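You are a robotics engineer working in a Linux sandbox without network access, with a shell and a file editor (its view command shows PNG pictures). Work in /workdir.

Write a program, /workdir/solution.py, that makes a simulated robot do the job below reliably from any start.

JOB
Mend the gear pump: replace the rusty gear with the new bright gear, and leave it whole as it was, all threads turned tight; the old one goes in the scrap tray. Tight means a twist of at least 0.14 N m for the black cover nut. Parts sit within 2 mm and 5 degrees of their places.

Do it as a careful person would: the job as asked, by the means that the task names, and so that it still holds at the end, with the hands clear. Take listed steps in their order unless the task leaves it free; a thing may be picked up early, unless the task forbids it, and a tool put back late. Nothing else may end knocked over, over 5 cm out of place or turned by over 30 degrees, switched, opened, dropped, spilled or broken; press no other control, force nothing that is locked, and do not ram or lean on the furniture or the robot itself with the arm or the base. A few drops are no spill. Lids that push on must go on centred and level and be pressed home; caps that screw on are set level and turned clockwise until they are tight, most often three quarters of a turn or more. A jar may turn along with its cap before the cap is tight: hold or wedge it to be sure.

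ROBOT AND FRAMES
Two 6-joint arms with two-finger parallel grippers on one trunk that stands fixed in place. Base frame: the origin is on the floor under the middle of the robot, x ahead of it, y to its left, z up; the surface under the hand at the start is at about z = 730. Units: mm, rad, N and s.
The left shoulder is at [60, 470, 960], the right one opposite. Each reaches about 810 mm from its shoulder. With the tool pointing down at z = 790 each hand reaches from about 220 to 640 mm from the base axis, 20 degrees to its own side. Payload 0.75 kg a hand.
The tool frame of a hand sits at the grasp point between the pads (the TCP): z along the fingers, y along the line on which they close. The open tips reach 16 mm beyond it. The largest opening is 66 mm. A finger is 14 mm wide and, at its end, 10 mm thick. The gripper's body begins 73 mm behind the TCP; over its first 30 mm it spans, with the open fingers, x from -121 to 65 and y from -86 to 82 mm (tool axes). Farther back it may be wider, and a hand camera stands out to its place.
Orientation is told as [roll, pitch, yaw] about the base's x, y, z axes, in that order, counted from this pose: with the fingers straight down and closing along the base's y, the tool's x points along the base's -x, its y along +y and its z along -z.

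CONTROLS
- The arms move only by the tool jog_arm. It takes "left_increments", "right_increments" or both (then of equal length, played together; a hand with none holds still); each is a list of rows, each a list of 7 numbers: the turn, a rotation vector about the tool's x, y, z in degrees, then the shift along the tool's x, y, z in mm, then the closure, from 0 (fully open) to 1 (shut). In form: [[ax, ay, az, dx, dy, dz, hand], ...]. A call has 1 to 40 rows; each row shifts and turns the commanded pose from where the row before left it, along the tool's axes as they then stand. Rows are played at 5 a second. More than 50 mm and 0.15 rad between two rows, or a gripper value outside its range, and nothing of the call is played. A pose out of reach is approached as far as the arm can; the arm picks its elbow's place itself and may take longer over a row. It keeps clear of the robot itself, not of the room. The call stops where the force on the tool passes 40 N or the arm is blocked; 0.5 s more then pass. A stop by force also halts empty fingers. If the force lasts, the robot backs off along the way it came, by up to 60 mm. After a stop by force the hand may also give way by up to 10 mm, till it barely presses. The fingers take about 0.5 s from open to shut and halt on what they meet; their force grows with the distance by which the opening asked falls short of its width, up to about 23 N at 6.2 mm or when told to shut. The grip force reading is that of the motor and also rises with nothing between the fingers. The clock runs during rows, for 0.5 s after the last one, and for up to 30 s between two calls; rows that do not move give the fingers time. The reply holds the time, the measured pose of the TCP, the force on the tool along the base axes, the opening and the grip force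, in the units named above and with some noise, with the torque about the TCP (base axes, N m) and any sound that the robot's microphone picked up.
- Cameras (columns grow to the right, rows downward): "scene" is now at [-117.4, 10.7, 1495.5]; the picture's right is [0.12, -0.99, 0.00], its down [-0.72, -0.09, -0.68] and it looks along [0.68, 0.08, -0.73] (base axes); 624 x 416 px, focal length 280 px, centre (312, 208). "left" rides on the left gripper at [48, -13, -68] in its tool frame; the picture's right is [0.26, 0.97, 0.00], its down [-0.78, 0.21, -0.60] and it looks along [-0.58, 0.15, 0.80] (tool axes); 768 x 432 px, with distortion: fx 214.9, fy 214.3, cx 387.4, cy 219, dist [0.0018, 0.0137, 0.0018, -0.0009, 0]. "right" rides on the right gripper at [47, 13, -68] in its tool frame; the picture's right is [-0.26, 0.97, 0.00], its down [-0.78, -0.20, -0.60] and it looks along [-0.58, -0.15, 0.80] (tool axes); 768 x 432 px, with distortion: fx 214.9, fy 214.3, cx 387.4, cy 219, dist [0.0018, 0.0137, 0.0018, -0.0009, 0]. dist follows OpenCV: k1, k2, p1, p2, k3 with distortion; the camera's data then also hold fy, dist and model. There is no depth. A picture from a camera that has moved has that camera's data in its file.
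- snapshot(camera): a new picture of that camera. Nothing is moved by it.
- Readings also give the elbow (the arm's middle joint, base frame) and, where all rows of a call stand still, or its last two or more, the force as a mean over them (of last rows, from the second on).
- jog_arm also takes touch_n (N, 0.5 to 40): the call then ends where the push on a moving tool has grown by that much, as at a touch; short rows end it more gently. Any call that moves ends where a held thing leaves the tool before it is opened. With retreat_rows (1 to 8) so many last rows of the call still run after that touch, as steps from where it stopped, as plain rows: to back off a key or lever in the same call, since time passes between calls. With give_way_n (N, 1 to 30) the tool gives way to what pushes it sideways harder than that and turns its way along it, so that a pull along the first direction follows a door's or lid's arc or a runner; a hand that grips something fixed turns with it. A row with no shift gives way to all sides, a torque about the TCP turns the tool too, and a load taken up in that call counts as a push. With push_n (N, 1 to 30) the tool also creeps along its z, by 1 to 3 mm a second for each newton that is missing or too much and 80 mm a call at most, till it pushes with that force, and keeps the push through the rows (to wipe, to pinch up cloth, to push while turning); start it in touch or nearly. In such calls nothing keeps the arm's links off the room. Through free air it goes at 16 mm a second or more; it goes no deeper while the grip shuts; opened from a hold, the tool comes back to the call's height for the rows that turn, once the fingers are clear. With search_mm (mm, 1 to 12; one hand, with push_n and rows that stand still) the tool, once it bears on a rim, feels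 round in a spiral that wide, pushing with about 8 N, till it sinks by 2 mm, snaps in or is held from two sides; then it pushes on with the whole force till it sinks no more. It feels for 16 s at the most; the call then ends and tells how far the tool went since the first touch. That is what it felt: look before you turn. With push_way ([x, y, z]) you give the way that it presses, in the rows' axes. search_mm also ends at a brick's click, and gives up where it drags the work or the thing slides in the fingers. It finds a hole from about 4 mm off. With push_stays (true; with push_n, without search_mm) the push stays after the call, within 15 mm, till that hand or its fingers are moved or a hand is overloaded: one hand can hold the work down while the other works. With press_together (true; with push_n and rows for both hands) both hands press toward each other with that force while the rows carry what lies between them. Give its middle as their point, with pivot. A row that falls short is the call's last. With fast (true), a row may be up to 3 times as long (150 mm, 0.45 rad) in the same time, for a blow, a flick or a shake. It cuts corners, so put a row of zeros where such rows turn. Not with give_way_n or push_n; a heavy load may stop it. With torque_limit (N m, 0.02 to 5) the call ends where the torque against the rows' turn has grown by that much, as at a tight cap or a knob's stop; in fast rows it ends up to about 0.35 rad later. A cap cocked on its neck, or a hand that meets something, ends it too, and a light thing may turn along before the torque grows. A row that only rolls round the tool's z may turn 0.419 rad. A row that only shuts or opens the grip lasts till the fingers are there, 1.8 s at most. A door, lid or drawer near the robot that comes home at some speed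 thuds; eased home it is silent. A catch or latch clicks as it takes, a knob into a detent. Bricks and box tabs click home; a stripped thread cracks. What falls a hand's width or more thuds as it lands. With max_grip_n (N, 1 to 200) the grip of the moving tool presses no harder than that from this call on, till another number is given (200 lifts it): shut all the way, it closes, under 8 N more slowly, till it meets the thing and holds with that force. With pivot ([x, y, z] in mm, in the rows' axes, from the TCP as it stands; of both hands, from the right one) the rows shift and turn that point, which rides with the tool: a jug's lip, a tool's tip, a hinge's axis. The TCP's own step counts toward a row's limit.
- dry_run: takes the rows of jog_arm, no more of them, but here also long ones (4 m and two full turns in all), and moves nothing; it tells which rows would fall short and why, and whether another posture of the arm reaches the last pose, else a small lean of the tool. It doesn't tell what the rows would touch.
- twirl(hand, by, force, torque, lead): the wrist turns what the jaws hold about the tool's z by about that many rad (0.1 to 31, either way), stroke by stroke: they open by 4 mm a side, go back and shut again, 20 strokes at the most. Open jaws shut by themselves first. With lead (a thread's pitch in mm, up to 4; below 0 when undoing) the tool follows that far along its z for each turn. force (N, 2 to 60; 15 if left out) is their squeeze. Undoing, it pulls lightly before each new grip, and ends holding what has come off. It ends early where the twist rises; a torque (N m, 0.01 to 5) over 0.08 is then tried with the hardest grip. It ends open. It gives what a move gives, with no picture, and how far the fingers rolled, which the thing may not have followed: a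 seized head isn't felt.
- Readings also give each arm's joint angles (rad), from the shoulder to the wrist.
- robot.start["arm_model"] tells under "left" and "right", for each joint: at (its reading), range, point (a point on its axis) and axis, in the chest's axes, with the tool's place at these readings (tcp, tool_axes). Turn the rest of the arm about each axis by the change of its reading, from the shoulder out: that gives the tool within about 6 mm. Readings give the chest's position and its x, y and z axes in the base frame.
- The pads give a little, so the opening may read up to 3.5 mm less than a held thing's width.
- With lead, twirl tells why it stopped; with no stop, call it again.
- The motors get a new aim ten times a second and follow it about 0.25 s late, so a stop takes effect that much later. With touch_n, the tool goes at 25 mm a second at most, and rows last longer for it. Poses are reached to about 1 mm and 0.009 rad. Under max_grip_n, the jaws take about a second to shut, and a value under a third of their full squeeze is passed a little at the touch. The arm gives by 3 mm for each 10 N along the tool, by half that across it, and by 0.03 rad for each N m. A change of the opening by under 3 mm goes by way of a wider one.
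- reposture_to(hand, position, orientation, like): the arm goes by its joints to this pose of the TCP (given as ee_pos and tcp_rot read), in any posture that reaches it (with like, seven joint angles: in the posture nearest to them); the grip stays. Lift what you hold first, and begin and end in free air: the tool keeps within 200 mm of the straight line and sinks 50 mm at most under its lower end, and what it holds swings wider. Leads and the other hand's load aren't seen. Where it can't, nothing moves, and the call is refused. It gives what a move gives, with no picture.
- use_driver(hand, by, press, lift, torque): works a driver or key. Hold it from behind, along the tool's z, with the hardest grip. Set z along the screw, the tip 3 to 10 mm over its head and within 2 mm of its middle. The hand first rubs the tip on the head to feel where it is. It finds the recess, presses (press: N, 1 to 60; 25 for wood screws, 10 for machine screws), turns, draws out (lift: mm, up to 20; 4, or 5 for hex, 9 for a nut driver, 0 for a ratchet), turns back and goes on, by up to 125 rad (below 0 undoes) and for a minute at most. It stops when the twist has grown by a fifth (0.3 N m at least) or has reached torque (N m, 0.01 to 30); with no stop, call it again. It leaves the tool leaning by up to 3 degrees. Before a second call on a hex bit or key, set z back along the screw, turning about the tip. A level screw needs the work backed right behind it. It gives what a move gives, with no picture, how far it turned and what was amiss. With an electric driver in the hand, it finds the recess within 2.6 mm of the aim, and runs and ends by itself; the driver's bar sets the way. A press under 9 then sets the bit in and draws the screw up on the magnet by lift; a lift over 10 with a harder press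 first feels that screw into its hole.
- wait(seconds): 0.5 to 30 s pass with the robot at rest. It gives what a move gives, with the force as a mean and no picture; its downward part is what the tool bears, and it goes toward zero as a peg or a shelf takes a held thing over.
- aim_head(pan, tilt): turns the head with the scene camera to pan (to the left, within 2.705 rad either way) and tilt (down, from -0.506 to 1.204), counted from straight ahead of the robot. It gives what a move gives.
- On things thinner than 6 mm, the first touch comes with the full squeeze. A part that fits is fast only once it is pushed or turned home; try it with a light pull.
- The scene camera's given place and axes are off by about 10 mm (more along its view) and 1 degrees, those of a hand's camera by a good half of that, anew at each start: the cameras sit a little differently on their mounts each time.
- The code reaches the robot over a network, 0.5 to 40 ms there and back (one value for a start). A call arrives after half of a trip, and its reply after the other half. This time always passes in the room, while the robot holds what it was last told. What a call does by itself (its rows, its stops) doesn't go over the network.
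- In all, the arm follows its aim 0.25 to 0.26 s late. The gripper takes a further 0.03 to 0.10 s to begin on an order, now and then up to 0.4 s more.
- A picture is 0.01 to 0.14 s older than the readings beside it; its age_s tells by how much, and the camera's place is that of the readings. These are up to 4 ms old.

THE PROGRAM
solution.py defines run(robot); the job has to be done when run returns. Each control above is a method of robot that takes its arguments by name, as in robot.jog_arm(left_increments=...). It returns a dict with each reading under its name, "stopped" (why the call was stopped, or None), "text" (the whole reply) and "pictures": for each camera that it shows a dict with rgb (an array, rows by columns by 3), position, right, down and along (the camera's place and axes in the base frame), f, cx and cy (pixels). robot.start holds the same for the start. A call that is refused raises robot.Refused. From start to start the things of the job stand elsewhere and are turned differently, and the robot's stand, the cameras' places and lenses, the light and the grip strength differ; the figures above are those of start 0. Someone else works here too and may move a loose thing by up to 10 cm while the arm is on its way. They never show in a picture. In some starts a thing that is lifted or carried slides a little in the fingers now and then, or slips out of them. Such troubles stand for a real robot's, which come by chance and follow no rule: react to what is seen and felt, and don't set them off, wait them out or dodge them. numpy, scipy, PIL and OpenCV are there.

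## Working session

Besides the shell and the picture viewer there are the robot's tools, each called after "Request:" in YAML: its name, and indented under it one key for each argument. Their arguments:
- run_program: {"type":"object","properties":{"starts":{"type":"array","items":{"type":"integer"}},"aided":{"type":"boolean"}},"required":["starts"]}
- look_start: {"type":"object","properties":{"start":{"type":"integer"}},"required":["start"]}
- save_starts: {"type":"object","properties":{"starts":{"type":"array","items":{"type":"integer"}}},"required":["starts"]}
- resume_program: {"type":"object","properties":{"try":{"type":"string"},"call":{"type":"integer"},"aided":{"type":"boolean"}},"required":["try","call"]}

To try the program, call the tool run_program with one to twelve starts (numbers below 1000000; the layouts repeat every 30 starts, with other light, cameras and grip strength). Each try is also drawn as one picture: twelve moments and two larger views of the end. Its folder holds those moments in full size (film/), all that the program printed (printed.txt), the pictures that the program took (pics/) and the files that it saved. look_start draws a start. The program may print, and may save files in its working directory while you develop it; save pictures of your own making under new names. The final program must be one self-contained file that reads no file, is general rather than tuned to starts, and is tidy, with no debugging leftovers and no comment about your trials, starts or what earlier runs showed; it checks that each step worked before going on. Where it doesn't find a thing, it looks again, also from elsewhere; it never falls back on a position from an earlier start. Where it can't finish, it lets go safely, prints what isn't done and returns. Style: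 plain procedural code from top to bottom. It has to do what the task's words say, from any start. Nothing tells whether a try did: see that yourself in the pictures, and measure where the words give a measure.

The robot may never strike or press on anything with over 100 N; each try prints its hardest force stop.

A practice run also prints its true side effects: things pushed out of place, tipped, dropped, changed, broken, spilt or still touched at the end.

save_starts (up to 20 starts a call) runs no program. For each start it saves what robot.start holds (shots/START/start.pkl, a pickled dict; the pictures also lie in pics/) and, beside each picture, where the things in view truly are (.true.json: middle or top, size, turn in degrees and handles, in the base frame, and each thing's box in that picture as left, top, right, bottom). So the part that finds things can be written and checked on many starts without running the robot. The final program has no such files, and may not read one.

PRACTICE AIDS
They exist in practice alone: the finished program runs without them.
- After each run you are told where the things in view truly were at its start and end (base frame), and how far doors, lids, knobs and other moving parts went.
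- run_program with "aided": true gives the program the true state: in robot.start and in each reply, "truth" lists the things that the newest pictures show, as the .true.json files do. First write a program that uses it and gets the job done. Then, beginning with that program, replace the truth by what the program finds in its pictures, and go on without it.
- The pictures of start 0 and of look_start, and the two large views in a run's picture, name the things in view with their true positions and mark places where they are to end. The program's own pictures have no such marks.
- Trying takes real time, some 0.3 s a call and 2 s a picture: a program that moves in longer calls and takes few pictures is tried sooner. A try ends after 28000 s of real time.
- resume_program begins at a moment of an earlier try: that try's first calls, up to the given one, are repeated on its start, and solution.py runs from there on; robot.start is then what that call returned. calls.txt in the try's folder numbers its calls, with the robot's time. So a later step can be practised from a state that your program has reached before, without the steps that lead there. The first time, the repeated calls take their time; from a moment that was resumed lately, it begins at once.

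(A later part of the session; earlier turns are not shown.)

View /tmp/a.png

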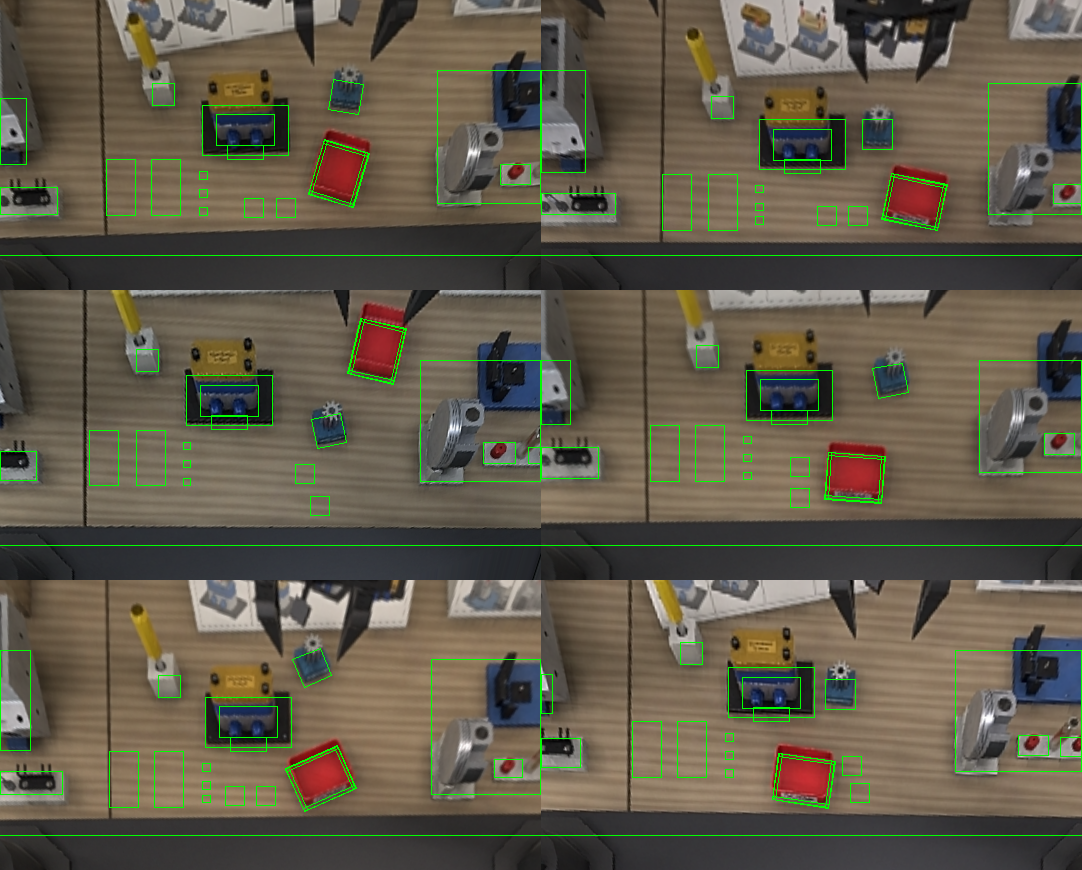

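```bash
cd /workdir && wc -l src/*.py && cat src/a_base.py
```

```text
  358 src/a_base.py
  587 src/b_see.py
  215 src/c_task.py
  316 src/d_handle.py
  309 src/e_job.py
 1785 total
"""Swap the rusty gear of the gear pump for the bright one."""
import cv2
import numpy as np
from numpy.linalg import inv, norm
from scipy.ndimage import gaussian_filter1d
from scipy.spatial.transform import Rotation as Rot

JOINTS = [0, 1, 3, 4, 5, 6]
OPENING = 66.0
SHAKE = np.array([0.4, 2.5, 2.0, 0.2, 0.3, 0.2])    # what it costs to turn each joint back
DOWN = np.diag([-1.0, 1.0, -1.0])

LINK = {}
WORLD = {}
HAND = {'left': {}, 'right': {}}


class Trouble(Exception):
    pass


# ---------------------------------------------------------------- geometry

def frame(place=(0, 0, 0), axes=np.eye(3)):
    m = np.eye(4)
    m[:3, :3], m[:3, 3] = axes, place
    return m


def turn(vector):
    return cv2.Rodrigues(np.asarray(vector, float))[0]


def flat(x, y, z=0.0, yaw=0.0):
    return frame((x, y, z), turn((0, 0, yaw)))


def nudge(six):
    return frame(six[:3], turn(six[3:]))


def six_of(m):
    return np.r_[m[:3, 3], Rot.from_matrix(m[:3, :3]).as_rotvec()]


def put(m, points):
    return np.asarray(points, float) @ m[:3, :3].T + m[:3, 3]


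def yaw_of(m):
    return np.arctan2(-m[0, 1], m[1, 1])


def tilt_of(m):
    return np.arccos(min(abs(m[2, 2]), 1))


def wrap(angle, period=2 * np.pi):
    return (angle + period / 2) % period - period / 2


def gap(goal, now):
    """Shift and turn, in base axes, that take one pose to another."""
    return np.r_[goal[:3, 3] - now[:3, 3], Rot.from_matrix(goal[:3, :3] @ now[:3, :3].T).as_rotvec()]


def apart(a, b):
    return norm(gap(a, b) * (1, 1, 1, 50, 50, 50))


def shifted(m, by):
    return frame(by) @ m


def robust_fit(misses, guess, spread, rounds=5):
    """Parameters near zero, within about their spread, that make the misses small; far ones count less."""
    x = np.array(guess, float)
    for _ in range(rounds):
        miss = misses(x)
        slopes = np.array([misses(x + d) - miss for d in np.diag(spread * 1e-4)]).T * 1e4
        weight = 1 / (1 + miss ** 2 / 4)
        x -= spread * np.linalg.solve(slopes.T @ (slopes * weight[:, None]) + np.eye(len(x)),
                                      slopes.T @ (weight * miss) + x / spread)
    return x


def raised(m, by):
    return shifted(m, (0, 0, by))


def at_height(m, z):
    return raised(m, z - m[2, 3])


def hand_pose(place, yaw):
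    return frame(place, turn((0, 0, yaw)) @ DOWN)


# ---------------------------------------------------------------- arms

def call(name, **args):
    reply = getattr(LINK['robot'], name)(**args)
    note(reply)
    return reply


def note(reply):
    for h, hand in HAND.items():
        if h + '_joint angles' in reply:
            hand['q'] = np.array(reply[h + '_joint angles'])[JOINTS]
            hand['width'] = reply[h + '_grip_width']
            hand['squeeze'] = reply[h + '_grasp_force']
            hand['force'] = np.array(reply[h + '_ft_force'])
            hand['torque'] = np.array(reply[h + '_wrist_torque'])


def set_up(robot):
    LINK['robot'] = robot
    WORLD.clear()
    start = robot.start
    chest = frame(start['chest position'], np.array(start['chest axes']).T)
    note(start)
    for h, hand in HAND.items():
        model = start['arm_model'][h]
        axes = np.array(model['axis'])[JOINTS] @ chest[:3, :3].T
        hand.update(at=np.array(model['at'])[JOINTS], range=np.array(model['range'])[JOINTS],
                    points=put(chest, np.array(model['point'])[JOINTS]), axes=axes / norm(axes, axis=1)[:, None],
                    rest=chest @ frame(model['tcp'], Rot.from_matrix(np.array(model['tool_axes']).T).as_matrix()),
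                    offsets=np.zeros(6), fix=np.eye(4), way=np.zeros(6), stuck=0, closure=0.0, views=[], load=None)
        hand['aim'] = hand['q'].copy()


def forward(h, q, slopes=False):
    hand, m, axes, points = HAND[h], np.eye(4), [], []
    for axis, point, angle in zip(hand['axes'], hand['points'], q - hand['at']):
        axes.append(m[:3, :3] @ axis)
        points.append(put(m, point))
        r = turn(axis * angle)
        m = m @ frame(point - r @ point, r)
    m = m @ hand['rest']
    if slopes:
        return m, np.vstack([np.cross(axes, m[:3, 3] - np.array(points)).T, np.array(axes).T])
    return m


def tool(h):
    """Where the hand truly is."""
    hand = HAND[h]
    return hand['fix'] @ forward(h, hand['q'] + hand['offsets'])


def joints_for(h, pose, near):
    """Joint readings at which the hand is truly at this pose, or None. The wrist's roll may be past its stop."""
    hand = HAND[h]
    goal, q = inv(hand['fix']) @ pose, near + hand['offsets']
    for _ in range(40):
        now, slopes = forward(h, q, True)
        step = np.linalg.lstsq(slopes, gap(goal, now), rcond=None)[0]
        q = q + step * min(1.0, 0.25 / (abs(step).max() + 1e-12))
        if abs(step).max() < 1e-5:
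            q = q - hand['offsets']
            inside = (q > hand['range'][:, 0] + 0.03) & (q < hand['range'][:, 1] - 0.03)
            return q if inside[:5].all() else None
    return None


def outward(h, place):
    way = np.r_[place[:2] - HAND[h]['points'][0, :2], 0]
    return way / norm(way)


def reaches(h, pose, spare=8.0):
    return joints_for(h, shifted(pose, outward(h, pose[:3, 3]) * spare), HAND[h]['at']) is not None


def leaned(h, pose, angle, pivot=0.0):
    """The pose with the fingers tipped away from the shoulder, about a point so far ahead of them."""
    point = put(pose, (0, 0, pivot))
    spin = turn(np.cross(outward(h, point), (0, 0, 1)) * angle)
    return frame(point - spin @ point, spin) @ pose


def within_reach(h, pose, pivot=0.0, most=0.75):
    """The pose, leaned no more than the arm needs to get there, or None."""
    for angle in np.arange(0, most, 0.025):
        if reaches(h, leaned(h, pose, angle, pivot)):
            return leaned(h, pose, angle, pivot)
    return None


def dead_band(h, q):
    """Middle and half width of the range by which a motor's aim can differ from its joint at rest."""
    out = norm(forward(h, q)[:2, 3] - HAND[h]['points'][0, :2])
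    return np.array([0, -3.2e-5 * out, 0.002, 0, -0.003, 0]), np.array([0.003, 0.004 + 3.5e-5 * out, 0.008, 0.0015, 0.003, 0.003])


def rows_through(h, aims):
    hand = HAND[h]
    rows, marks, before = [], [], hand['aim']
    for aim in aims:
        whole = six_of(inv(forward(h, before)) @ forward(h, aim))
        parts = int(max(norm(whole[:3]) / 44, norm(whole[3:]) / 0.135, abs(aim - before).max() / 0.5)) + 1
        for mark in np.linspace(before, aim, parts + 1)[1:]:
            step = six_of(inv(forward(h, marks[-1] if marks else before)) @ forward(h, mark))
            rows.append([float(v) for v in (*np.degrees(step[3:]), *step[:3], hand['closure'])])
            marks.append(mark)
        before = aim
    return rows, marks


def send(h, rows, aim, **options):
    hand = HAND[h]
    stopped = call('jog_arm', **{h + '_increments': rows}, **options)['stopped']
    if stopped:
        hand['aim'], hand['way'] = hand['q'].copy(), np.zeros(6)
    else:
        hand['aim'] = aim
    return stopped


def play(h, aims, width=None, rest=1, **options):
    """Send the motors through these joint aims. Gives the reason if the move was stopped."""
    hand = HAND[h]
    if width is not None:
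        hand['closure'] = float(np.clip(1 - width / OPENING, 0, 1))
    rows, marks = rows_through(h, list(aims) + [aims[-1] if len(aims) else hand['aim']] * rest)
    for k in range(0, len(rows), 40):
        stopped = send(h, rows[k:k + 40], marks[k:k + 40][-1], **options)
        if stopped:
            return stopped
    return None


def recall_aim(h, sliding, trust):
    """A joint that slides freely sits at the edge of its dead band, which tells where its aim really is."""
    hand = HAND[h]
    middle, half = dead_band(h, hand['q'])
    hand['aim'] = hand['aim'] + trust * sliding * (hand['q'] + middle + hand['way'] * half - hand['aim'])


def plan(h, poses, step):
    now, path = tool(h), [HAND[h]['q']]
    for pose in poses:
        whole = gap(pose, now)
        parts = int(max(norm(whole[:3]) / step, norm(whole[3:]) / min(0.12, step * 0.006))) + 1
        for k in range(1, parts + 1):
            part = whole * k / parts
            path.append(joints_for(h, frame(now[:3, 3] + part[:3], turn(part[3:]) @ now[:3, :3]), path[-1]))
            if path[-1] is None:
                raise Trouble('the %s hand cannot reach %s' % (h, pose[:3, 3].round()))
        unwind = np.clip(wrap(path[-1][5]), -3.0, 3.0) - path[-1][5] if abs(path[-1][5]) > 3.15 else 0.0
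        for k in range(parts):
            path[k - parts] = path[k - parts] + np.r_[np.zeros(5), unwind * (k + 1) / parts]
            path[k - parts][5] = np.clip(path[k - parts][5], -3.0, 3.0)
        now = pose
    return path[1:]


def glide(h, *poses, step=30.0, free=True, **options):
    """Move in straight lines through true poses, leading each joint by its dead band."""
    hand = HAND[h]
    q, aim, way, run, aims = hand['q'], hand['aim'], hand['way'], np.zeros(6), []
    for goal in plan(h, poses, step):
        middle, half = dead_band(h, goal)
        moves = abs(goal - q) > 0.0012
        sign = np.where(moves, np.sign(goal - q), way)
        run = np.where(sign == way, run, 0) + abs(goal - q) * moves
        way, q = sign, np.where(moves, goal, q)
        aim = np.where(moves, goal + middle + way * half, aim)
        aims.append(aim)
    hand['way'], hand['stuck'] = way, 0
    stopped = play(h, aims, rest=2, **options)
    if free and not stopped:
        recall_aim(h, run > 0.03, 0.7)
    return stopped


def trim(h, error, allowed):
    """One small step against an error. Turning a joint back shakes the whole hand, so it is done only where it pays."""
    hand = HAND[h]
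    slopes = forward(h, hand['q'] + hand['offsets'], True)[1] / allowed[:, None]
    best = None
    for used in (np.arange(1, 64)[:, None] >> np.arange(6)) % 2 == 1:
        step = np.zeros(6)
        step[used] = np.linalg.lstsq(slopes[:, used], error / allowed, rcond=None)[0]
        cost = norm(slopes @ step - error / allowed) ** 2 + (used * (0.05 + SHAKE * (step * hand['way'] <= 0))).sum()
        if best is None or cost < best[0]:
            best = cost, used, step
    _, used, step = best
    way = np.where(used, np.sign(step), hand['way'])
    extra = np.where(way == hand['way'], 0.2 * hand['stuck'], 0.75 * abs(way - hand['way'])) * way * dead_band(h, hand['q'])[1]
    before, hand['way'] = hand['q'], way
    stopped = play(h, [hand['aim'] + used * (0.85 * step + extra)])
    hand['stuck'] = used & (hand['q'] == before) & (abs(step) > 0.001)
    if not stopped:
        recall_aim(h, (hand['q'] - before) * way > 0.003, 0.3)
    return stopped


def settle(h, pose, across=0.5, along=3.0, tilt=0.015, tries=10):
    allowed = np.array([across, across, along, tilt, tilt, tilt])
    for _ in range(tries):
        error = gap(pose, tool(h))
        if abs(error / allowed).max() < 1:
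            return True
        if trim(h, error, allowed):
            return False
    return abs(gap(pose, tool(h)) / allowed).max() < 1


def sink(h, pose, step=3.0, press=5.0, across=0.5, tilt=0.008, slant=np.zeros(2)):
    """Go down to a pose step by step, straight or at a slant. Tells whether something was met on the way."""
    hand, allowed = HAND[h], np.array([across, across, 1.0, tilt, tilt, tilt])
    free, stalls = hand['force'][2], 0
    for _ in range(int((tool(h)[2, 3] - pose[2, 3]) / step) + 14):
        before, error = tool(h)[2, 3], gap(pose, tool(h))
        if error[2] > -0.8:
            return False
        error[:3] += np.r_[slant, 1] * max(-error[2] - step, 0)
        if trim(h, error, allowed):
            return True
        stalls = stalls + 1 if before - tool(h)[2, 3] < 0.3 * -error[2] else 0
        if hand['force'][2] > free + press and before - tool(h)[2, 3] < 0.8 * -error[2] or stalls > 5:
            return True
        if hand['force'][2] < free + 3 and not stalls:
            free = (free + hand['force'][2]) / 2
    return True


def slacken(h, pose=None, width=None, push=0.0):
    """Leave the joints slack where they are, or draw them gently towards a pose; push is in mm, downward."""
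    hand = HAND[h]
    middle, half = dead_band(h, hand['q'])
    goal = None if pose is None else joints_for(h, pose, hand['q'])
    goal = hand['q'] if goal is None else np.r_[goal[:5], hand['q'][5]]
    draw = np.clip((goal - hand['q']) * (0.5, 3, 0.7, 0.3, 0.3, 0), -0.7 * half, 0.7 * half)
    draw[1] -= push / forward(h, hand['q'], True)[1][2, 1]
    hand['way'], hand['stuck'] = np.zeros(6), 0
    play(h, [hand['aim']] * 2 * (width is not None) + [goal + middle + draw], width=width, rest=0)


def jaws(h, width, rest=3, **options):
    play(h, [], width=width, rest=rest, **options)
    return HAND[h]['width']


def wrist_sense(h):
    return -np.sign(HAND[h]['axes'][5] @ HAND[h]['rest'][:3, 2])


def roll(h, angle, pace=0.4, **options):
    """Turn the wrist alone, counter-clockwise as seen from above."""
    hand, count = HAND[h], int(abs(angle) / pace) + 1
    rows = [[0, 0, float(-np.degrees(angle) / count), 0, 0, 0, hand['closure']]] * count
    hand['way'] = np.r_[hand['way'][:5], np.sign(angle) * wrist_sense(h)]
    return send(h, rows, hand['aim'] + np.eye(6)[5] * angle * wrist_sense(h), **options)
```

```bash
cd /workdir && cat src/b_see.py
```

```text
# ---------------------------------------------------------------- pictures

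def snap(camera):
    picture = call('snapshot', camera=camera)['pictures'][camera]
    return dict(picture, image=np.asarray(picture['rgb'], np.float32))


def project(picture, points):
    depth = np.maximum(points[..., 2], 1e-3)
    x, y = points[..., 0] / depth, points[..., 1] / depth
    k1, k2, p1, p2, k3 = picture.get('dist', np.zeros(5))
    r2 = np.minimum(x * x + y * y, 9)
    s = 1 + r2 * (k1 + r2 * (k2 + r2 * k3))
    return np.stack([picture['f'] * (x * s + 2 * p1 * x * y + p2 * (r2 + 2 * x * x)) + picture['cx'],
                     picture.get('fy', picture['f']) * (y * s + p1 * (r2 + 2 * y * y) + 2 * p2 * x * y) + picture['cy']], -1)


def sample(image, pixels):
    spots = pixels.reshape(-1, 2).astype(np.float32)
    count = len(spots)
    spots = np.vstack([spots, np.zeros((1000 - count % 1000, 2), np.float32)]).reshape(-1, 1000, 2)
    values = cv2.remap(image, spots[..., 0], spots[..., 1], cv2.INTER_LINEAR, borderMode=cv2.BORDER_REPLICATE)
    return values.reshape((-1,) + image.shape[2:])[:count].reshape(pixels.shape[:-1] + image.shape[2:])


def clear_of(mask, pixels, border=5):
    ok = ((pixels > border) & (pixels < np.array(mask.shape[::-1]) - border - 1)).all(-1)
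    index = pixels.round().astype(int) * ok[..., None]
    return ok & (mask[index[..., 1], index[..., 0]] == 0)


def blot(mask, picture, points):
    """Mark the outline of a convex thing, given in the camera's axes."""
    points = points[points[:, 2] > 0.25 * np.hypot(points[:, 0], points[:, 1])]
    if len(points) > 2:
        cv2.fillConvexPoly(mask, cv2.convexHull(project(picture, points).round().astype(np.int32)), 1)


def plan_view(picture, view, centre, half, scale):
    """The picture laid on the level plane through a point: rows run along x, columns along y."""
    ticks = np.arange(-half, half + scale / 2, scale)
    grid = np.stack(np.meshgrid(ticks, ticks, [0.0], indexing='ij'), -1)[:, :, 0] + centre
    points = put(view, grid)
    pixels = project(picture, points)
    seen = (points[..., 2] > 0.3 * norm(points[..., :2], axis=-1)) & clear_of(picture['hidden'], pixels, 2)
    return sample(picture['image'], pixels), seen, grid


def soft(x):
    return 1 / (1 + np.exp(-np.clip(x, -30, 30)))


def yellowness(c):
    return (np.minimum(c[..., 0], 1.3 * c[..., 1]) - c[..., 2]) / (c[..., 0] + 12)


def gold(c):
    return soft((yellowness(c) - 0.5) / 0.04)


def yellow(c):
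    return soft(((c[..., 1] - c[..., 2]) / (c[..., 0] + 12) - 0.46) / 0.03)


def blue(c):
    return soft(((c[..., 2] - c[..., 0]) / (c[..., 2] + 12) - 0.35) / 0.05)


def red(c):
    return soft((c[..., 0] / (c[..., 1:].max(-1) + 8) - 2.1) / 0.1)


def teal(c):
    return soft((c[..., 2] / (c[..., 0] + 4) - 1.25) / 0.05) * (c[..., 2] < 1.55 * c[..., 1])


def brighter(a, b, ratio, spread):
    return soft((a.sum(-1) / (b.sum(-1) + 10) - ratio) / spread)


EDGES = {
    'any': lambda inner, outer: 1.0,
    'gold': lambda inner, outer: gold(inner) * (1 - gold(outer)),
    'blue': lambda inner, outer: blue(inner) * (1 - blue(outer)),
    'red': lambda inner, outer: red(inner) * (1 - red(outer)),
    'dark': lambda inner, outer: brighter(outer, inner, 1.35, 0.08),
    'label': lambda inner, outer: 2 * soft((np.minimum(yellowness(inner), yellowness(outer)) - 0.35) / 0.04),
    'plate': lambda inner, outer: (soft((outer[..., 0] / (inner[..., 0] + 3) - 1.25) / 0.08)
                                   * (1 - gold(outer)) * (1 - blue(inner)) * (1 - blue(outer))),
}


def rounded_box(half_x, half_y, radius, step=3.5):
    """Points round a rectangle with round corners, and their outward normals."""
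    points, normals = [], []
    for k, (corner, side) in enumerate(zip(((1, 1), (-1, 1), (-1, -1), (1, -1)), ((0, 1), (-1, 0), (0, -1), (1, 0)))):
        angles = (k + (np.arange(6 if radius else 0) + 0.5) / 6) * np.pi / 2
        normals.append(np.c_[np.cos(angles), np.sin(angles)])
        points.append(np.multiply(corner, (half_x - radius, half_y - radius)) + radius * normals[-1])
        length = (half_y if k % 2 else half_x) - max(radius, 1.5)
        along = np.linspace(-length, length, int(2 * length / step) + 2)
        points.append(np.multiply(side, (half_x, half_y)) + np.outer(along, (-side[1], side[0])))
        normals.append(np.tile(side, (len(along), 1)))
    return np.vstack(points), np.vstack(normals)


def circle(radius, centre=(0, 0), count=16):
    angles = np.arange(count) * 2 * np.pi / count
    normals = np.c_[np.cos(angles), np.sin(angles)]
    return np.asarray(centre)[:2] + radius * normals, normals


def prism(shape, low, high):
    points = shape[0]
    return np.vstack([np.c_[points, np.full(len(points), z)] for z in (low, high)])


def silhouette(shape, low, high, eye):
    """Outline of an upright prism seen from above: points, tangents and outward directions."""
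    points, normals = shape
    near = ((eye[:2] - points) * normals).sum(1) > 0
    return (np.c_[points, np.where(near, low, high)], np.c_[-normals[:, 1], normals[:, 0], np.zeros(len(points))],
            np.c_[normals, np.where(near, -1, 1) * (high > low)])


def face(shape, z):
    return silhouette(shape, z, z, np.zeros(3))


def moved(shape, by):
    return shape[0] + by, shape[1]


def joined(*shapes):
    return tuple(np.vstack(part) for part in zip(*shapes))


def repeated(points, normals, count):
    """A shape made of one piece, turned round its middle so many times."""
    turns = [turn((0, 0, k * 2 * np.pi / count))[:2, :2].T for k in range(count)]
    normals = np.array(normals) / norm(normals, axis=1)[:, None]
    return joined(*[(np.array(points) @ r, normals @ r) for r in turns])


def edge_pixels(picture, view, points, tangents, outward):
    pixels = project(picture, put(view, points))
    along = project(picture, put(view, points + 0.05 * tangents)) - pixels
    normals = np.c_[along[:, 1], -along[:, 0]] / (norm(along, axis=1)[:, None] + 1e-12)
    out = project(picture, put(view, points + 0.05 * outward)) - pixels
    return pixels, normals * np.where((normals * out).sum(1) < 0, -1, 1)[:, None]


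def edge_field(colours, seen):
    """Each pixel's edge as a complex number of twice its direction; strong edges have the length 1."""
    rows, columns = np.gradient(cv2.GaussianBlur(np.log(colours + 20), (0, 0), 1.1), axis=(0, 1))
    field = ((rows + 1j * columns) ** 2).sum(2)
    return (field * seen / (abs(field) + 0.002)).astype(np.complex64)


def match(picture, view, centre, half, scale, shape, yaws):
    """How well a flat shape's outline fits the picture's edges at each place of a level plane, and at which turn."""
    size = int(norm(shape[0], axis=1).max() / scale) + 2
    colours, seen, grid = plan_view(picture, view, centre, half + size * scale, scale)
    field, scores = edge_field(colours, seen), []
    for yaw in yaws:
        spin = np.exp(1j * yaw)
        spots = shape[0] @ (1, 1j) * spin / scale
        kernel = np.zeros((2 * size + 1, 2 * size + 1), np.complex64)
        np.add.at(kernel, (spots.real.round().astype(int) + size, spots.imag.round().astype(int) + size),
                  (shape[1] @ (1, 1j) * spin) ** 2 / len(spots))
        scores.append(sum(cv2.filter2D(part(field).copy(), -1, part(kernel).copy()) for part in (np.real, np.imag)))
    scores, inside = np.array(scores), (slice(size, -size), slice(size, -size))
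    return scores.max(0)[inside], np.array(yaws)[scores.argmax(0)][inside], grid[inside]


def peaks(score, size, least, most):
    found = (score == cv2.dilate(score, np.ones((size, size), np.uint8))) & (score > least)
    return np.argwhere(found)[np.argsort(-score[found])[:most]]


def patches(mask, grid):
    """Middle, direction, length, breadth and area of each patch of a plan view's mask."""
    for contour in cv2.findContours(mask.astype(np.uint8), cv2.RETR_EXTERNAL, cv2.CHAIN_APPROX_NONE)[0]:
        points = grid[contour[:, 0, 1], contour[:, 0, 0], :2].astype(np.float32)
        middle, size, angle = cv2.minAreaRect(points)
        yaw = wrap(np.radians(angle) + (size[0] > size[1]) * np.pi / 2, np.pi)
        yield middle, yaw, max(size), min(size), cv2.contourArea(cv2.convexHull(points))


def opened(mask, size):
    return cv2.morphologyEx(mask.astype(np.uint8), cv2.MORPH_OPEN, np.ones((size, size), np.uint8))


def find_patch(picture, view, centre, half, colour, length, breadth, slack):
    """Middle and direction of the patch of that colour and size, or None. Its long side lies along y."""
    colours, seen, grid = plan_view(picture, view, centre, half, 2.0)
    found = [(abs(long - length) + abs(short - breadth), *middle, yaw)
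             for middle, yaw, long, short, area in patches(opened((colour(colours) > 0.5) & seen, 3), grid)
             if area > 0.45 * length * breadth]
    if not found or min(found)[0] > slack:
        return None
    _, x, y, yaw = min(found)
    return flat(x, y, centre[2], yaw)


def find_edges(image, pixels, normals, reach, kind):
    steps = np.arange(-reach - 3, reach + 3.01, 0.5)
    across = np.c_[-normals[:, 1], normals[:, 0]]
    lines = pixels[:, None] + steps[None, :, None] * normals[:, None]
    profile = sum(sample(image, lines + k * across[:, None]) for k in (-1, 0, 1)) / 3
    slope = 2 * norm(gaussian_filter1d(profile, 1.4, order=1, axis=1), axis=2)
    middle = slope[:, 6:-6]
    score = ((middle >= slope[:, 5:-7]) & (middle > slope[:, 7:-5])) * np.minimum(middle, 12)
    score = score * EDGES[kind](profile[:, 1:-11], profile[:, 11:-1]) * np.exp(-0.5 * (steps[6:-6] / reach) ** 2)
    best, each = score.argmax(1), np.arange(len(pixels))
    a, b, c = (slope[each, best + k] for k in (5, 6, 7))
    offset = steps[best + 6] + 0.5 * np.clip(0.5 * (a - c) / np.minimum(a - 2 * b + c, -1e-6), -1, 1)
    return pixels + offset[:, None] * normals, score[each, best] > 1.5


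def fit_edges(picture, view, model, spread, reaches):
    """Refine a thing's pose in the camera. Gives the pose, its information matrix and the share of edges met."""
    first, tiny = view, np.array([0.01, 0.01, 0.01, 1e-4, 1e-4, 1e-4])
    for reach in reaches:
        found = []
        for kind, lines, mask in model(view):
            pixels, normals = edge_pixels(picture, view, *lines)
            edges, ok = find_edges(picture['image'], pixels, normals, reach, kind)
            seen = clear_of(mask, pixels) & (put(view, lines[0])[:, 2] > 15)
            found.append((lines[0][seen], edges[seen], normals[seen], (ok & clear_of(picture['hidden'], edges))[seen]))
        points, edges, normals, ok = (np.concatenate(part) for part in zip(*found))
        scale = max(0.4, reach / 5)
        for _ in range(4):
            miss = [((project(picture, put(view @ nudge(d), points)) - edges) * normals).sum(1)
                    for d in (np.zeros(6), *np.diag(tiny))]
            slopes = (np.array(miss[1:]) - miss[0]).T / tiny
            weight = ok / (scale ** 2 + miss[0] ** 2)
            info = slopes.T @ (slopes * weight[:, None])
            pull = slopes.T @ (weight * miss[0]) + six_of(inv(first) @ view) / spread ** 2
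            view = view @ nudge(-np.linalg.solve(info + np.diag(1 / spread ** 2), pull))
    met = ok & (abs(miss[0]) < 0.8)
    picture['met'] = (points, edges, met)
    return view, info, met.sum() / max(len(met), 20)


# ---------------------------------------------------------------- the hands' cameras

def finger_lines(width):
    """The three edges of each finger that the hand's camera sees, in the tool's axes."""
    for side in (-1, 1):
        inner = side * (width / 2 - 0.06)
        yield (8.5, inner + side * 2.08, 15.8), (0.201, side * 0.433, -1), np.arange(2, 34, 1.5), (1, side, 1)
        yield (8.5, inner, 15.8), (-1, 0, 0), np.linspace(2, 7.8, 8), (0, -0.3 * side, 1)
        yield (-1.3, inner, 15.8), (-0.363, side * 0.101, -1), np.arange(3, 44, 2.0), (-1, -side, 0)


def finger_edges(width):
    parts = [(start + np.outer(steps, way), np.tile(way, (len(steps), 1)), np.tile(out, (len(steps), 1)))
             for start, way, steps, out in finger_lines(width)]
    return [np.vstack(part) for part in zip(*parts)]


def hide_fingers(h, picture):
    mask = np.zeros(picture['image'].shape[:2], np.uint8)
    lines, steps = list(finger_lines(HAND[h]['width'])), np.arange(0, 75, 3.0)
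    for side, outer, inner in ((-1, lines[0], lines[2]), (1, lines[3], lines[5])):
        points = np.vstack([start + np.outer(steps, way) for start, way, _, _ in (outer, inner)])
        points = put(inv(HAND[h]['mount']), points)
        pixels = project(picture, points[points[:, 2] > 0.3 * norm(points[:, :2], axis=1)])
        pixels = np.vstack([pixels, pixels[0] + (300 * side, 400), pixels[0] + (500 * side, 60)])
        cv2.fillConvexPoly(mask, cv2.convexHull(pixels.round().astype(np.int32)), 1)
    picture['hidden'] = cv2.dilate(mask, np.ones((7, 7), np.uint8))


def hand_picture(h):
    picture = snap(h)
    hide_fingers(h, picture)
    return picture


def locate_camera(h, shots):
    """Find where the camera sits on the hand from pictures of the fingers at known openings."""
    side = 1 if h == 'left' else -1
    axes = Rot.from_matrix([[0.256 * side, -0.776, -0.577], [0.967, 0.205 * side, 0.153 * side], [0, -0.597, 0.803]])
    usual = frame((46.4, -12.5 * side, -67.6), axes.as_matrix())
    best = np.zeros(3)
    for step, count in ((2.4, 8), (0.8, 3)):
        ticks = np.arange(-count, count + 1) * step
        trials, score = best + np.stack(np.meshgrid(ticks, ticks, ticks), -1).reshape(-1, 3), 0
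        for picture, width in shots:
            grey = cv2.GaussianBlur(np.log(picture['image'].mean(2) + 10), (0, 0), 1.5)
            lines = [part[::2] for part in finger_edges(width)]
            normals = edge_pixels(picture, inv(usual), *lines)[1] * (2 + step)
            pixels = project(picture, (lines[0][None] - (usual[:3, 3] + trials)[:, None]) @ usual[:3, :3])
            score = score + np.clip(sample(grey, pixels + normals) - sample(grey, pixels - normals), -0.3, 0.7).mean(1)
        best = trials[score.argmax()]
    guess = np.r_[best, 0, 0, 0]

    def mount(x):
        return frame(usual[:3, 3] + x[:3], turn(x[3:]) @ usual[:3, :3])

    for reach in (5, 3, 2):
        found = []
        for picture, width in shots:
            lines = finger_edges(width)
            pixels, normals = edge_pixels(picture, inv(mount(guess)), *lines)
            found.append((picture, lines[0], normals, *find_edges(picture['image'], pixels, normals, reach, 'dark')))

        def misses(x):
            return np.concatenate([((project(picture, put(inv(mount(x)), points)) - edges) * normals).sum(1)[ok]
                                   for picture, points, normals, edges, ok in found]) / 0.25

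        guess = robust_fit(misses, guess, np.array([8, 8, 8, 0.005, 0.005, 0.005]))
    HAND[h]['mount'] = HAND[h]['finger mount'] = mount(guess)
    return (abs(misses(guess)) < 3).sum() / sum(len(part[1]) for part in found)


# ---------------------------------------------------------------- the pump and its parts
# The pump's frame lies in the top face of its body, under the middle of the cover, with y towards the single stud.
# A part's frame lies in the middle of its foot.

TABLE = -47.3
HOUSING_TOP = 28.1
COVER_TOP = 43.7
SHAFT_TOP = 35.5
STUD_TOP = 54.0
STUDS = np.array([(0.0, 45.5), (-17.5, -43.5), (17.5, -43.5)])
SHAFTS = np.array([(0.0, -16.5), (0.0, 15.5)])
TOOTH = np.pi / 5

OUTLINE = rounded_box(28.85, 55.5, 13)
PLATE = moved(rounded_box(49.8, 84.9, 0, 4.5), (-0.15, -0.4))
LABEL = moved(rounded_box(10.05, 25.15, 0), (0.1, 1.45))
RIM = rounded_box(45, 55, 12)
HOLES = joined(*[circle(4.5, stud, 12) for stud in STUDS])
POCKET = joined(*[[part[side * circle(1, count=32)[1][:, 1] > -0.7] for part in circle(19.75, shaft, 32)]
                  for side, shaft in zip((-1, 1), SHAFTS)])
HEXAGON = repeated([(y, 6.5) for y in (-2.6, -1.3, 0, 1.3, 2.6)], [(0, 1)] * 5, 6)
TEETH = repeated([(side * x, y) for side in (-1, 1) for x, y in ((2.12, 13.5), (2.0, 15), (1.72, 16.5), (1.15, 18))] + [(0, 19.0)],
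                 [(side, y) for side in (-1, 1) for y in (0.05, 0.17, 0.3, 0.42)] + [(0, 1)], 10)

KINDS = {
    'nut': dict(height=11.0, half=(7.5, 7.5), turns=6, width=12.5, opening=24, grip=(0, 0, 18.0)),
    'gear': dict(height=28.0, half=(19, 19), turns=10, width=37.0, opening=54, grip=(0, 0, 22.0)),
    'housing': dict(height=28.1, half=(29, 55.5), turns=1, width=57.5, opening=66, grip=(0, -3, 22.0)),
    'cover': dict(height=15.6, half=(29, 55.5), turns=1, width=57.5, opening=66, grip=(0, -3, 18.0)),
    'tray': dict(height=28.0, half=(47, 57), turns=2),
    'carton': dict(height=20.0, half=(30, 30), turns=4),
}


def kind_of(name):
    return name.split()[-1]


def middle_of(name, pose):
    return put(pose, (0, 0, KINDS[kind_of(name)]['height'] / 2))


def period(name):
    return 2 * np.pi / KINDS[kind_of(name)]['turns']


def part_model(kind, picture):
    height, mask = KINDS[kind]['height'], picture['hidden']

    def model(view):
        eye = inv(view)[:3, 3]
        if kind == 'nut':
            return [('dark', silhouette(HEXAGON, 0, height, eye), mask)]
        if kind == 'gear':
            return [('any', face(TEETH, height), mask)]
        if kind == 'tray':
            return [('red', face(RIM, height), mask)]
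        if kind == 'housing':
            inner = joined(HOLES, POCKET)
            return [('blue', silhouette(OUTLINE, 0, height, eye), mask), ('blue', face((inner[0], -inner[1]), height), mask)]
        return [('gold', silhouette(OUTLINE, 0, height, eye), mask), ('label', face(LABEL, height), mask),
                ('dark', face(HOLES, height), mask)]
    return model


def gear_guesses(picture, view, centre, half):
    scale = 0.5 if half < 30 else 0.75
    score, yaws, grid = match(picture, view, centre + (0, 0, 28), half, scale, TEETH, np.arange(12) * TOOTH / 12)
    return [(score[i, j], flat(*grid[i, j, :2], centre[2], yaws[i, j])) for i, j in peaks(score, 41, 0.25, 4)]


def nut_guesses(picture, view, centre, half):
    colours, seen, grid = plan_view(picture, view, centre + (0, 0, 5.5), half + 20, 0.75)
    grey = colours.max(2)
    dark = (grey < 0.5 * np.percentile(grey[seen], 70)) & seen if seen.any() else seen
    return [(area, flat(*middle, centre[2], yaw)) for middle, _, long, short, area in patches(opened(dark, 3), grid)
            if 11 < short and long < 30 and area > 100 for yaw in np.radians([0, 15, 30, 45])]


def guesses(kind, picture, view, centre, half):
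    """Rough poses, each with its score, at which such a part may stand on the level plane through a point."""
    if kind in ('gear', 'nut'):
        return (gear_guesses if kind == 'gear' else nut_guesses)(picture, view, centre, half)
    top = centre + (0, 0, KINDS[kind]['height'])
    shape, colour = {'cover': (joined(OUTLINE, LABEL), gold), 'housing': (joined(OUTLINE, POCKET), blue), 'tray': (RIM, red)}[kind]
    score, yaws, grid = match(picture, view, top, half, 1.5, shape, np.arange(48) * np.pi / 48)
    colours, seen, _ = plan_view(picture, view, top, half, 1.5)
    score = score * np.minimum(cv2.blur(colour(colours) * seen, (41, 41)), 0.25)
    return [(score[i, j], flat(*grid[i, j, :2], centre[2], yaws[i, j] + flip))
            for i, j in peaks(score, 21, 0.03, 2) for flip in (0, np.pi)]


def is_rusty(picture, view):
    teeth = np.vstack([circle(radius, count=10)[0] for radius in (11, 13, 15)]) @ turn((0, 0, TOOTH / 2))[:2, :2]
    colour = np.median(sample(picture['image'], project(picture, put(view, np.c_[teeth, np.full(30, 28)]))), axis=0)
    return colour[0] > 1.17 * colour[1]


def refined(name, picture, view, rough, spread):
    """Those of some rough poses that the part's edges bear out, each after the share of edges met, the best first."""
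    kind, found = kind_of(name), []
    for guess in rough:
        seen, _, share = fit_edges(picture, view @ guess, part_model(kind, picture), spread,
                                   {'gear': (2, 2, 2), 'nut': (4, 2, 2)}.get(kind, (10, 6, 4, 2, 2)))
        if share > 0.6 and (kind != 'gear' or is_rusty(picture, seen) == (name == 'old gear')):
            found.append((share, inv(view) @ seen))
    return sorted(found, key=lambda item: -item[0])


def see_part(name, picture, view, centre, half):
    """Poses at which a part stands upright on the level plane through a point."""
    kind = kind_of(name)
    spread = np.array([4, 4, 0.5, 0.004, 0.004, 0.3] if kind == 'nut' else [4, 4, 1.5, 0.004, 0.004, 0.08])
    rough = [pose for _, pose in guesses(kind, picture, view, centre, half)]
    return [(share, flat(*pose[:3, 3], yaw_of(pose))) for share, pose in refined(name, picture, view, rough, spread)]


def likely_places(kind, picture, view, centre, half):
    """Where a level plane shows a slab's colour, or edges as dense as those of a gear's teeth."""
    colours, seen, grid = plan_view(picture, view, centre, half + 15, 1.0)
    if kind == 'gear':
        signs = abs(edge_field(colours, seen)) * (1 - blue(colours)) * (1 - gold(colours)) * (1 - red(colours))
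    else:
        signs = (gold if kind == 'cover' else blue)(colours) * seen
    score = cv2.GaussianBlur(signs.astype(np.float32), (0, 0), KINDS[kind]['half'][1] * 0.45)
    return [grid[i, j] for i, j in peaks(score, 35, 0.25, 6 if kind == 'gear' else 2)]


def see_tumbled(name, picture, view, centre, half):
    """Poses at which a part lies askew, with its middle near the level plane through a point."""
    kind, rough = kind_of(name), []
    eye, height = inv(view)[:3, 3], KINDS[kind]['height']
    for place in likely_places(kind, picture, view, centre, half):
        for tilt in np.radians([0, 22, 45, 68, 90] if kind == 'gear' else [0, 17, 34]):
            for heading in np.linspace(0, 2 * np.pi, int(20 * np.sin(tilt)) + 1, endpoint=False):
                plane = frame(place, turn(tilt * np.array([np.cos(heading), np.sin(heading), 0]))) @ flat(0, 0, -height / 2)
                if plane[:3, 2] @ (eye - place) > 0.45 * norm(eye - place):
                    rough += [(score, plane @ pose) for score, pose in guesses(kind, picture, view @ plane, np.zeros(3), 30)]
    rough = [pose for _, pose in sorted(rough, key=lambda item: -item[0])[:24]]
    found = refined(name, picture, view, rough, np.array([5, 5, 8, 0.15, 0.15, 0.08]))
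    return [(share, pose) for share, pose in found if share > (0.78 if kind == 'gear' else 0.66)]


def ribbed_places(picture, view, centre, half):
    """Places that show short parallel edges, as a gear on its side does: strength, place and direction of each."""
    colours, seen, grid = plan_view(picture, view, centre, half, 0.75)
    field = edge_field(colours, seen) * (1 - blue(colours)) * (1 - gold(colours)) * (1 - red(colours))
    field, found = cv2.GaussianBlur(np.dstack([field.real, field.imag]).astype(np.float32), (0, 0), 10), []
    for i, j in peaks(norm(field, axis=2), 45, 0.3, 12):
        strength, heading = norm(field[i, j]), np.arctan2(*-field[i, j, ::-1]) / 2
        beyond = sample(field, (j, i) + np.outer((-38, 38), (np.sin(heading), np.cos(heading)))) @ field[i, j] / strength
        found.append((strength - max(beyond.max(), 0), grid[i, j], heading))
    return sorted(found, key=lambda item: -item[0])[:4]


def is_face_down(picture, view):
    """Whether the cover shows the two bores of its underside; None if their places are hidden."""
    bores, plain = (project(picture, put(view, face(shape, 15.6)[0]))
                    for shape in (joined(*[circle(2.5, shaft) for shaft in SHAFTS]), rounded_box(18, 28, 0)))
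    if not clear_of(picture['hidden'], bores).all():
        return None
    #D say('bores', np.percentile(sample(picture['image'], bores)[:, 0], 70) / np.median(sample(picture['image'], plain)[:, 0]))
    return np.percentile(sample(picture['image'], bores)[:, 0], 70) < 0.7 * np.median(sample(picture['image'], plain)[:, 0])


def see_load(h, picture):
    """Where the held part now is in the hand, or None. It may have slid towards the finger tips."""
    hand, best = HAND[h], None
    kind = kind_of(hand['load'])
    spread = np.array([0.8, 0.8, 1.2, 0.03, 0.03, 0.03] if kind == 'nut' else [2.5, 2.5, 2.5, 0.05, 0.05, 0.06])
    for slide in (0, 2, 4, -2, 6, 8, -4, 10, 12, 14, 16, 18, 20, 22, -7, -10, -13, -16):
        guess = inv(hand['mount']) @ shifted(hand['held'], (0, 0, slide))
        seen, _, share = fit_edges(picture, guess, part_model(kind, picture), spread, (4, 3, 2, 2))
        if share > (0.77 if slide and kind == 'nut' else 0.55) and (best is None or share > best[0] + 0.08):
            best = share, hand['mount'] @ seen
        if share > 0.85:
            break
    #D say('load', hand['load'], best and best[0], best and six_of(best[1] @ inv(hand['held']))[3:] * 57.3, best and best[1][:3, 3])


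def load_mask(h, picture):
    hand, mask = HAND[h], np.zeros_like(picture['hidden'])
    if hand['load']:
        kind = KINDS[kind_of(hand['load'])]
        shape = rounded_box(kind['half'][0] + 2, kind['half'][1] + 2, min(kind['half'][0], 15))
        blot(mask, picture, put(inv(hand['mount']) @ hand['held'], prism(shape, -6, kind['height'] + 1)))
    return mask


def pump_model(picture):
    on = WORLD['on pump']

    def model(view):
        eye, parts = inv(view)[:3, 3], []
        posts = picture['hidden'].copy()
        for stud in STUDS:
            blot(posts, picture, put(view, prism(circle(8.5 if 'cover' in on else 5, stud), HOUSING_TOP * ('housing' in on) + 15.6 * ('cover' in on), STUD_TOP + 2)))
        block = posts.copy()
        blot(block, picture, put(view, prism(rounded_box(30.5, 57, 13), TABLE + 8, COVER_TOP if 'housing' in on else 0)))
        parts.append(('plate', silhouette(PLATE, TABLE, TABLE + 8, eye), block))
        if 'housing' in on:
            lines = silhouette(OUTLINE, 0, HOUSING_TOP, eye)
            parts.append(('blue', [part[(lines[0][:, 2] == 0) | ('cover' not in on)] for part in lines], posts))
        if 'cover' in on:
            parts.append(('gold', silhouette(OUTLINE, HOUSING_TOP, COVER_TOP, eye), posts))
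            parts.append(('label', face(LABEL, COVER_TOP), posts))
        return parts
    return model


def camera(h):
    return tool(h) @ HAND[h]['mount']


def calibrate(h):
    """Fit the arm's joint offsets, the camera's seat and the pump's place to all views of the pump so far."""
    hand, first = HAND[h], WORLD['pump']
    views = hand['views'][:8] + hand['views'][8:][-16:]
    own = h == 'left'

    def pump(x):
        return flat(*(WORLD['pump guess'] + x[12:16])) if own else first

    def misses(x):
        mount = nudge(x[6:12]) @ hand['finger mount']
        parts = [whiten @ six_of(inv(pump(x)) @ forward(h, q + x[:6]) @ mount @ view) for q, view, whiten in views]
        return np.concatenate(parts)

    spread = np.r_[[0.05] * 6, 0.5, 0.3, 0.7, 0.004, 0.004, 0.004, 30, 30, 1.5, 0.1]
    guess = np.r_[hand['offsets'], six_of(hand['mount'] @ inv(hand['finger mount'])),
                  six_of(first)[[0, 1, 2, 5]] - WORLD['pump guess']]
    x = robust_fit(misses, guess, spread, 12 if len(views) < 4 else 3)
    hand['offsets'], hand['mount'] = x[:6], nudge(x[6:12]) @ hand['finger mount']
    hand['fix'], WORLD['pump'] = np.eye(4), pump(x)


def look_at_pump(h, rough=False, learn=False):
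    """Take a picture and correct the hand's pose by where the pump is seen."""
    hand, picture = HAND[h], hand_picture(h)
    picture['hidden'] |= load_mask(h, picture)
    view = inv(camera(h)) @ WORLD['pump']
    if rough:
        cover = find_patch(picture, view, np.array([0, 0, COVER_TOP]), 130, gold, 113, 63, 50)
        if cover is None:
            return None
        view = fit_edges(picture, view @ cover @ flat(0, 0, -COVER_TOP), lambda v: pump_model(picture)(v)[1:3],
                         np.array([10, 10, 10, 0.06, 0.06, 0.06]), (15, 10, 6, 4, 3))[0]
    if learn:
        view, info, share = fit_edges(picture, view, pump_model(picture), np.array([3, 3, 3, 0.02, 0.02, 0.02]), (7, 4, 2, 2))
    else:
        view, info, share = fit_edges(picture, view, pump_model(picture), np.array([0.6, 0.6, 0.6, 0.003, 0.003, 0.003]), (3, 2, 2))
    picture['share'] = share
    if share < 0.4:
        return None
    lever = inv(WORLD['pump']) @ tool(h)
    swing = np.eye(6)
    swing[:3, 3:] = np.cross(lever[:3, 3] + (0, 0, 60), np.eye(3)).T
    wobble = swing @ np.diag(np.array([0.3, 0.3, 0.5, 0.002, 0.002, 0.002]) ** 2) @ swing.T
    blur = 4 * inv(info + np.diag(1 / np.array([30, 30, 30, 0.3, 0.3, 0.3]) ** 2))
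    if learn:
        hand['views'].append((hand['q'], view, inv(np.linalg.cholesky(blur + wobble))))
        calibrate(h)
    hand['fix'] = np.eye(4)
    seen = six_of(inv(WORLD['pump']) @ camera(h) @ view)
    hand['fix'] = WORLD['pump'] @ inv(nudge(2 * wobble @ np.linalg.solve(2 * wobble + blur, seen))) @ inv(WORLD['pump'])
    picture['view'], picture['seen'] = inv(camera(h)) @ WORLD['pump'], seen
    return picture
```

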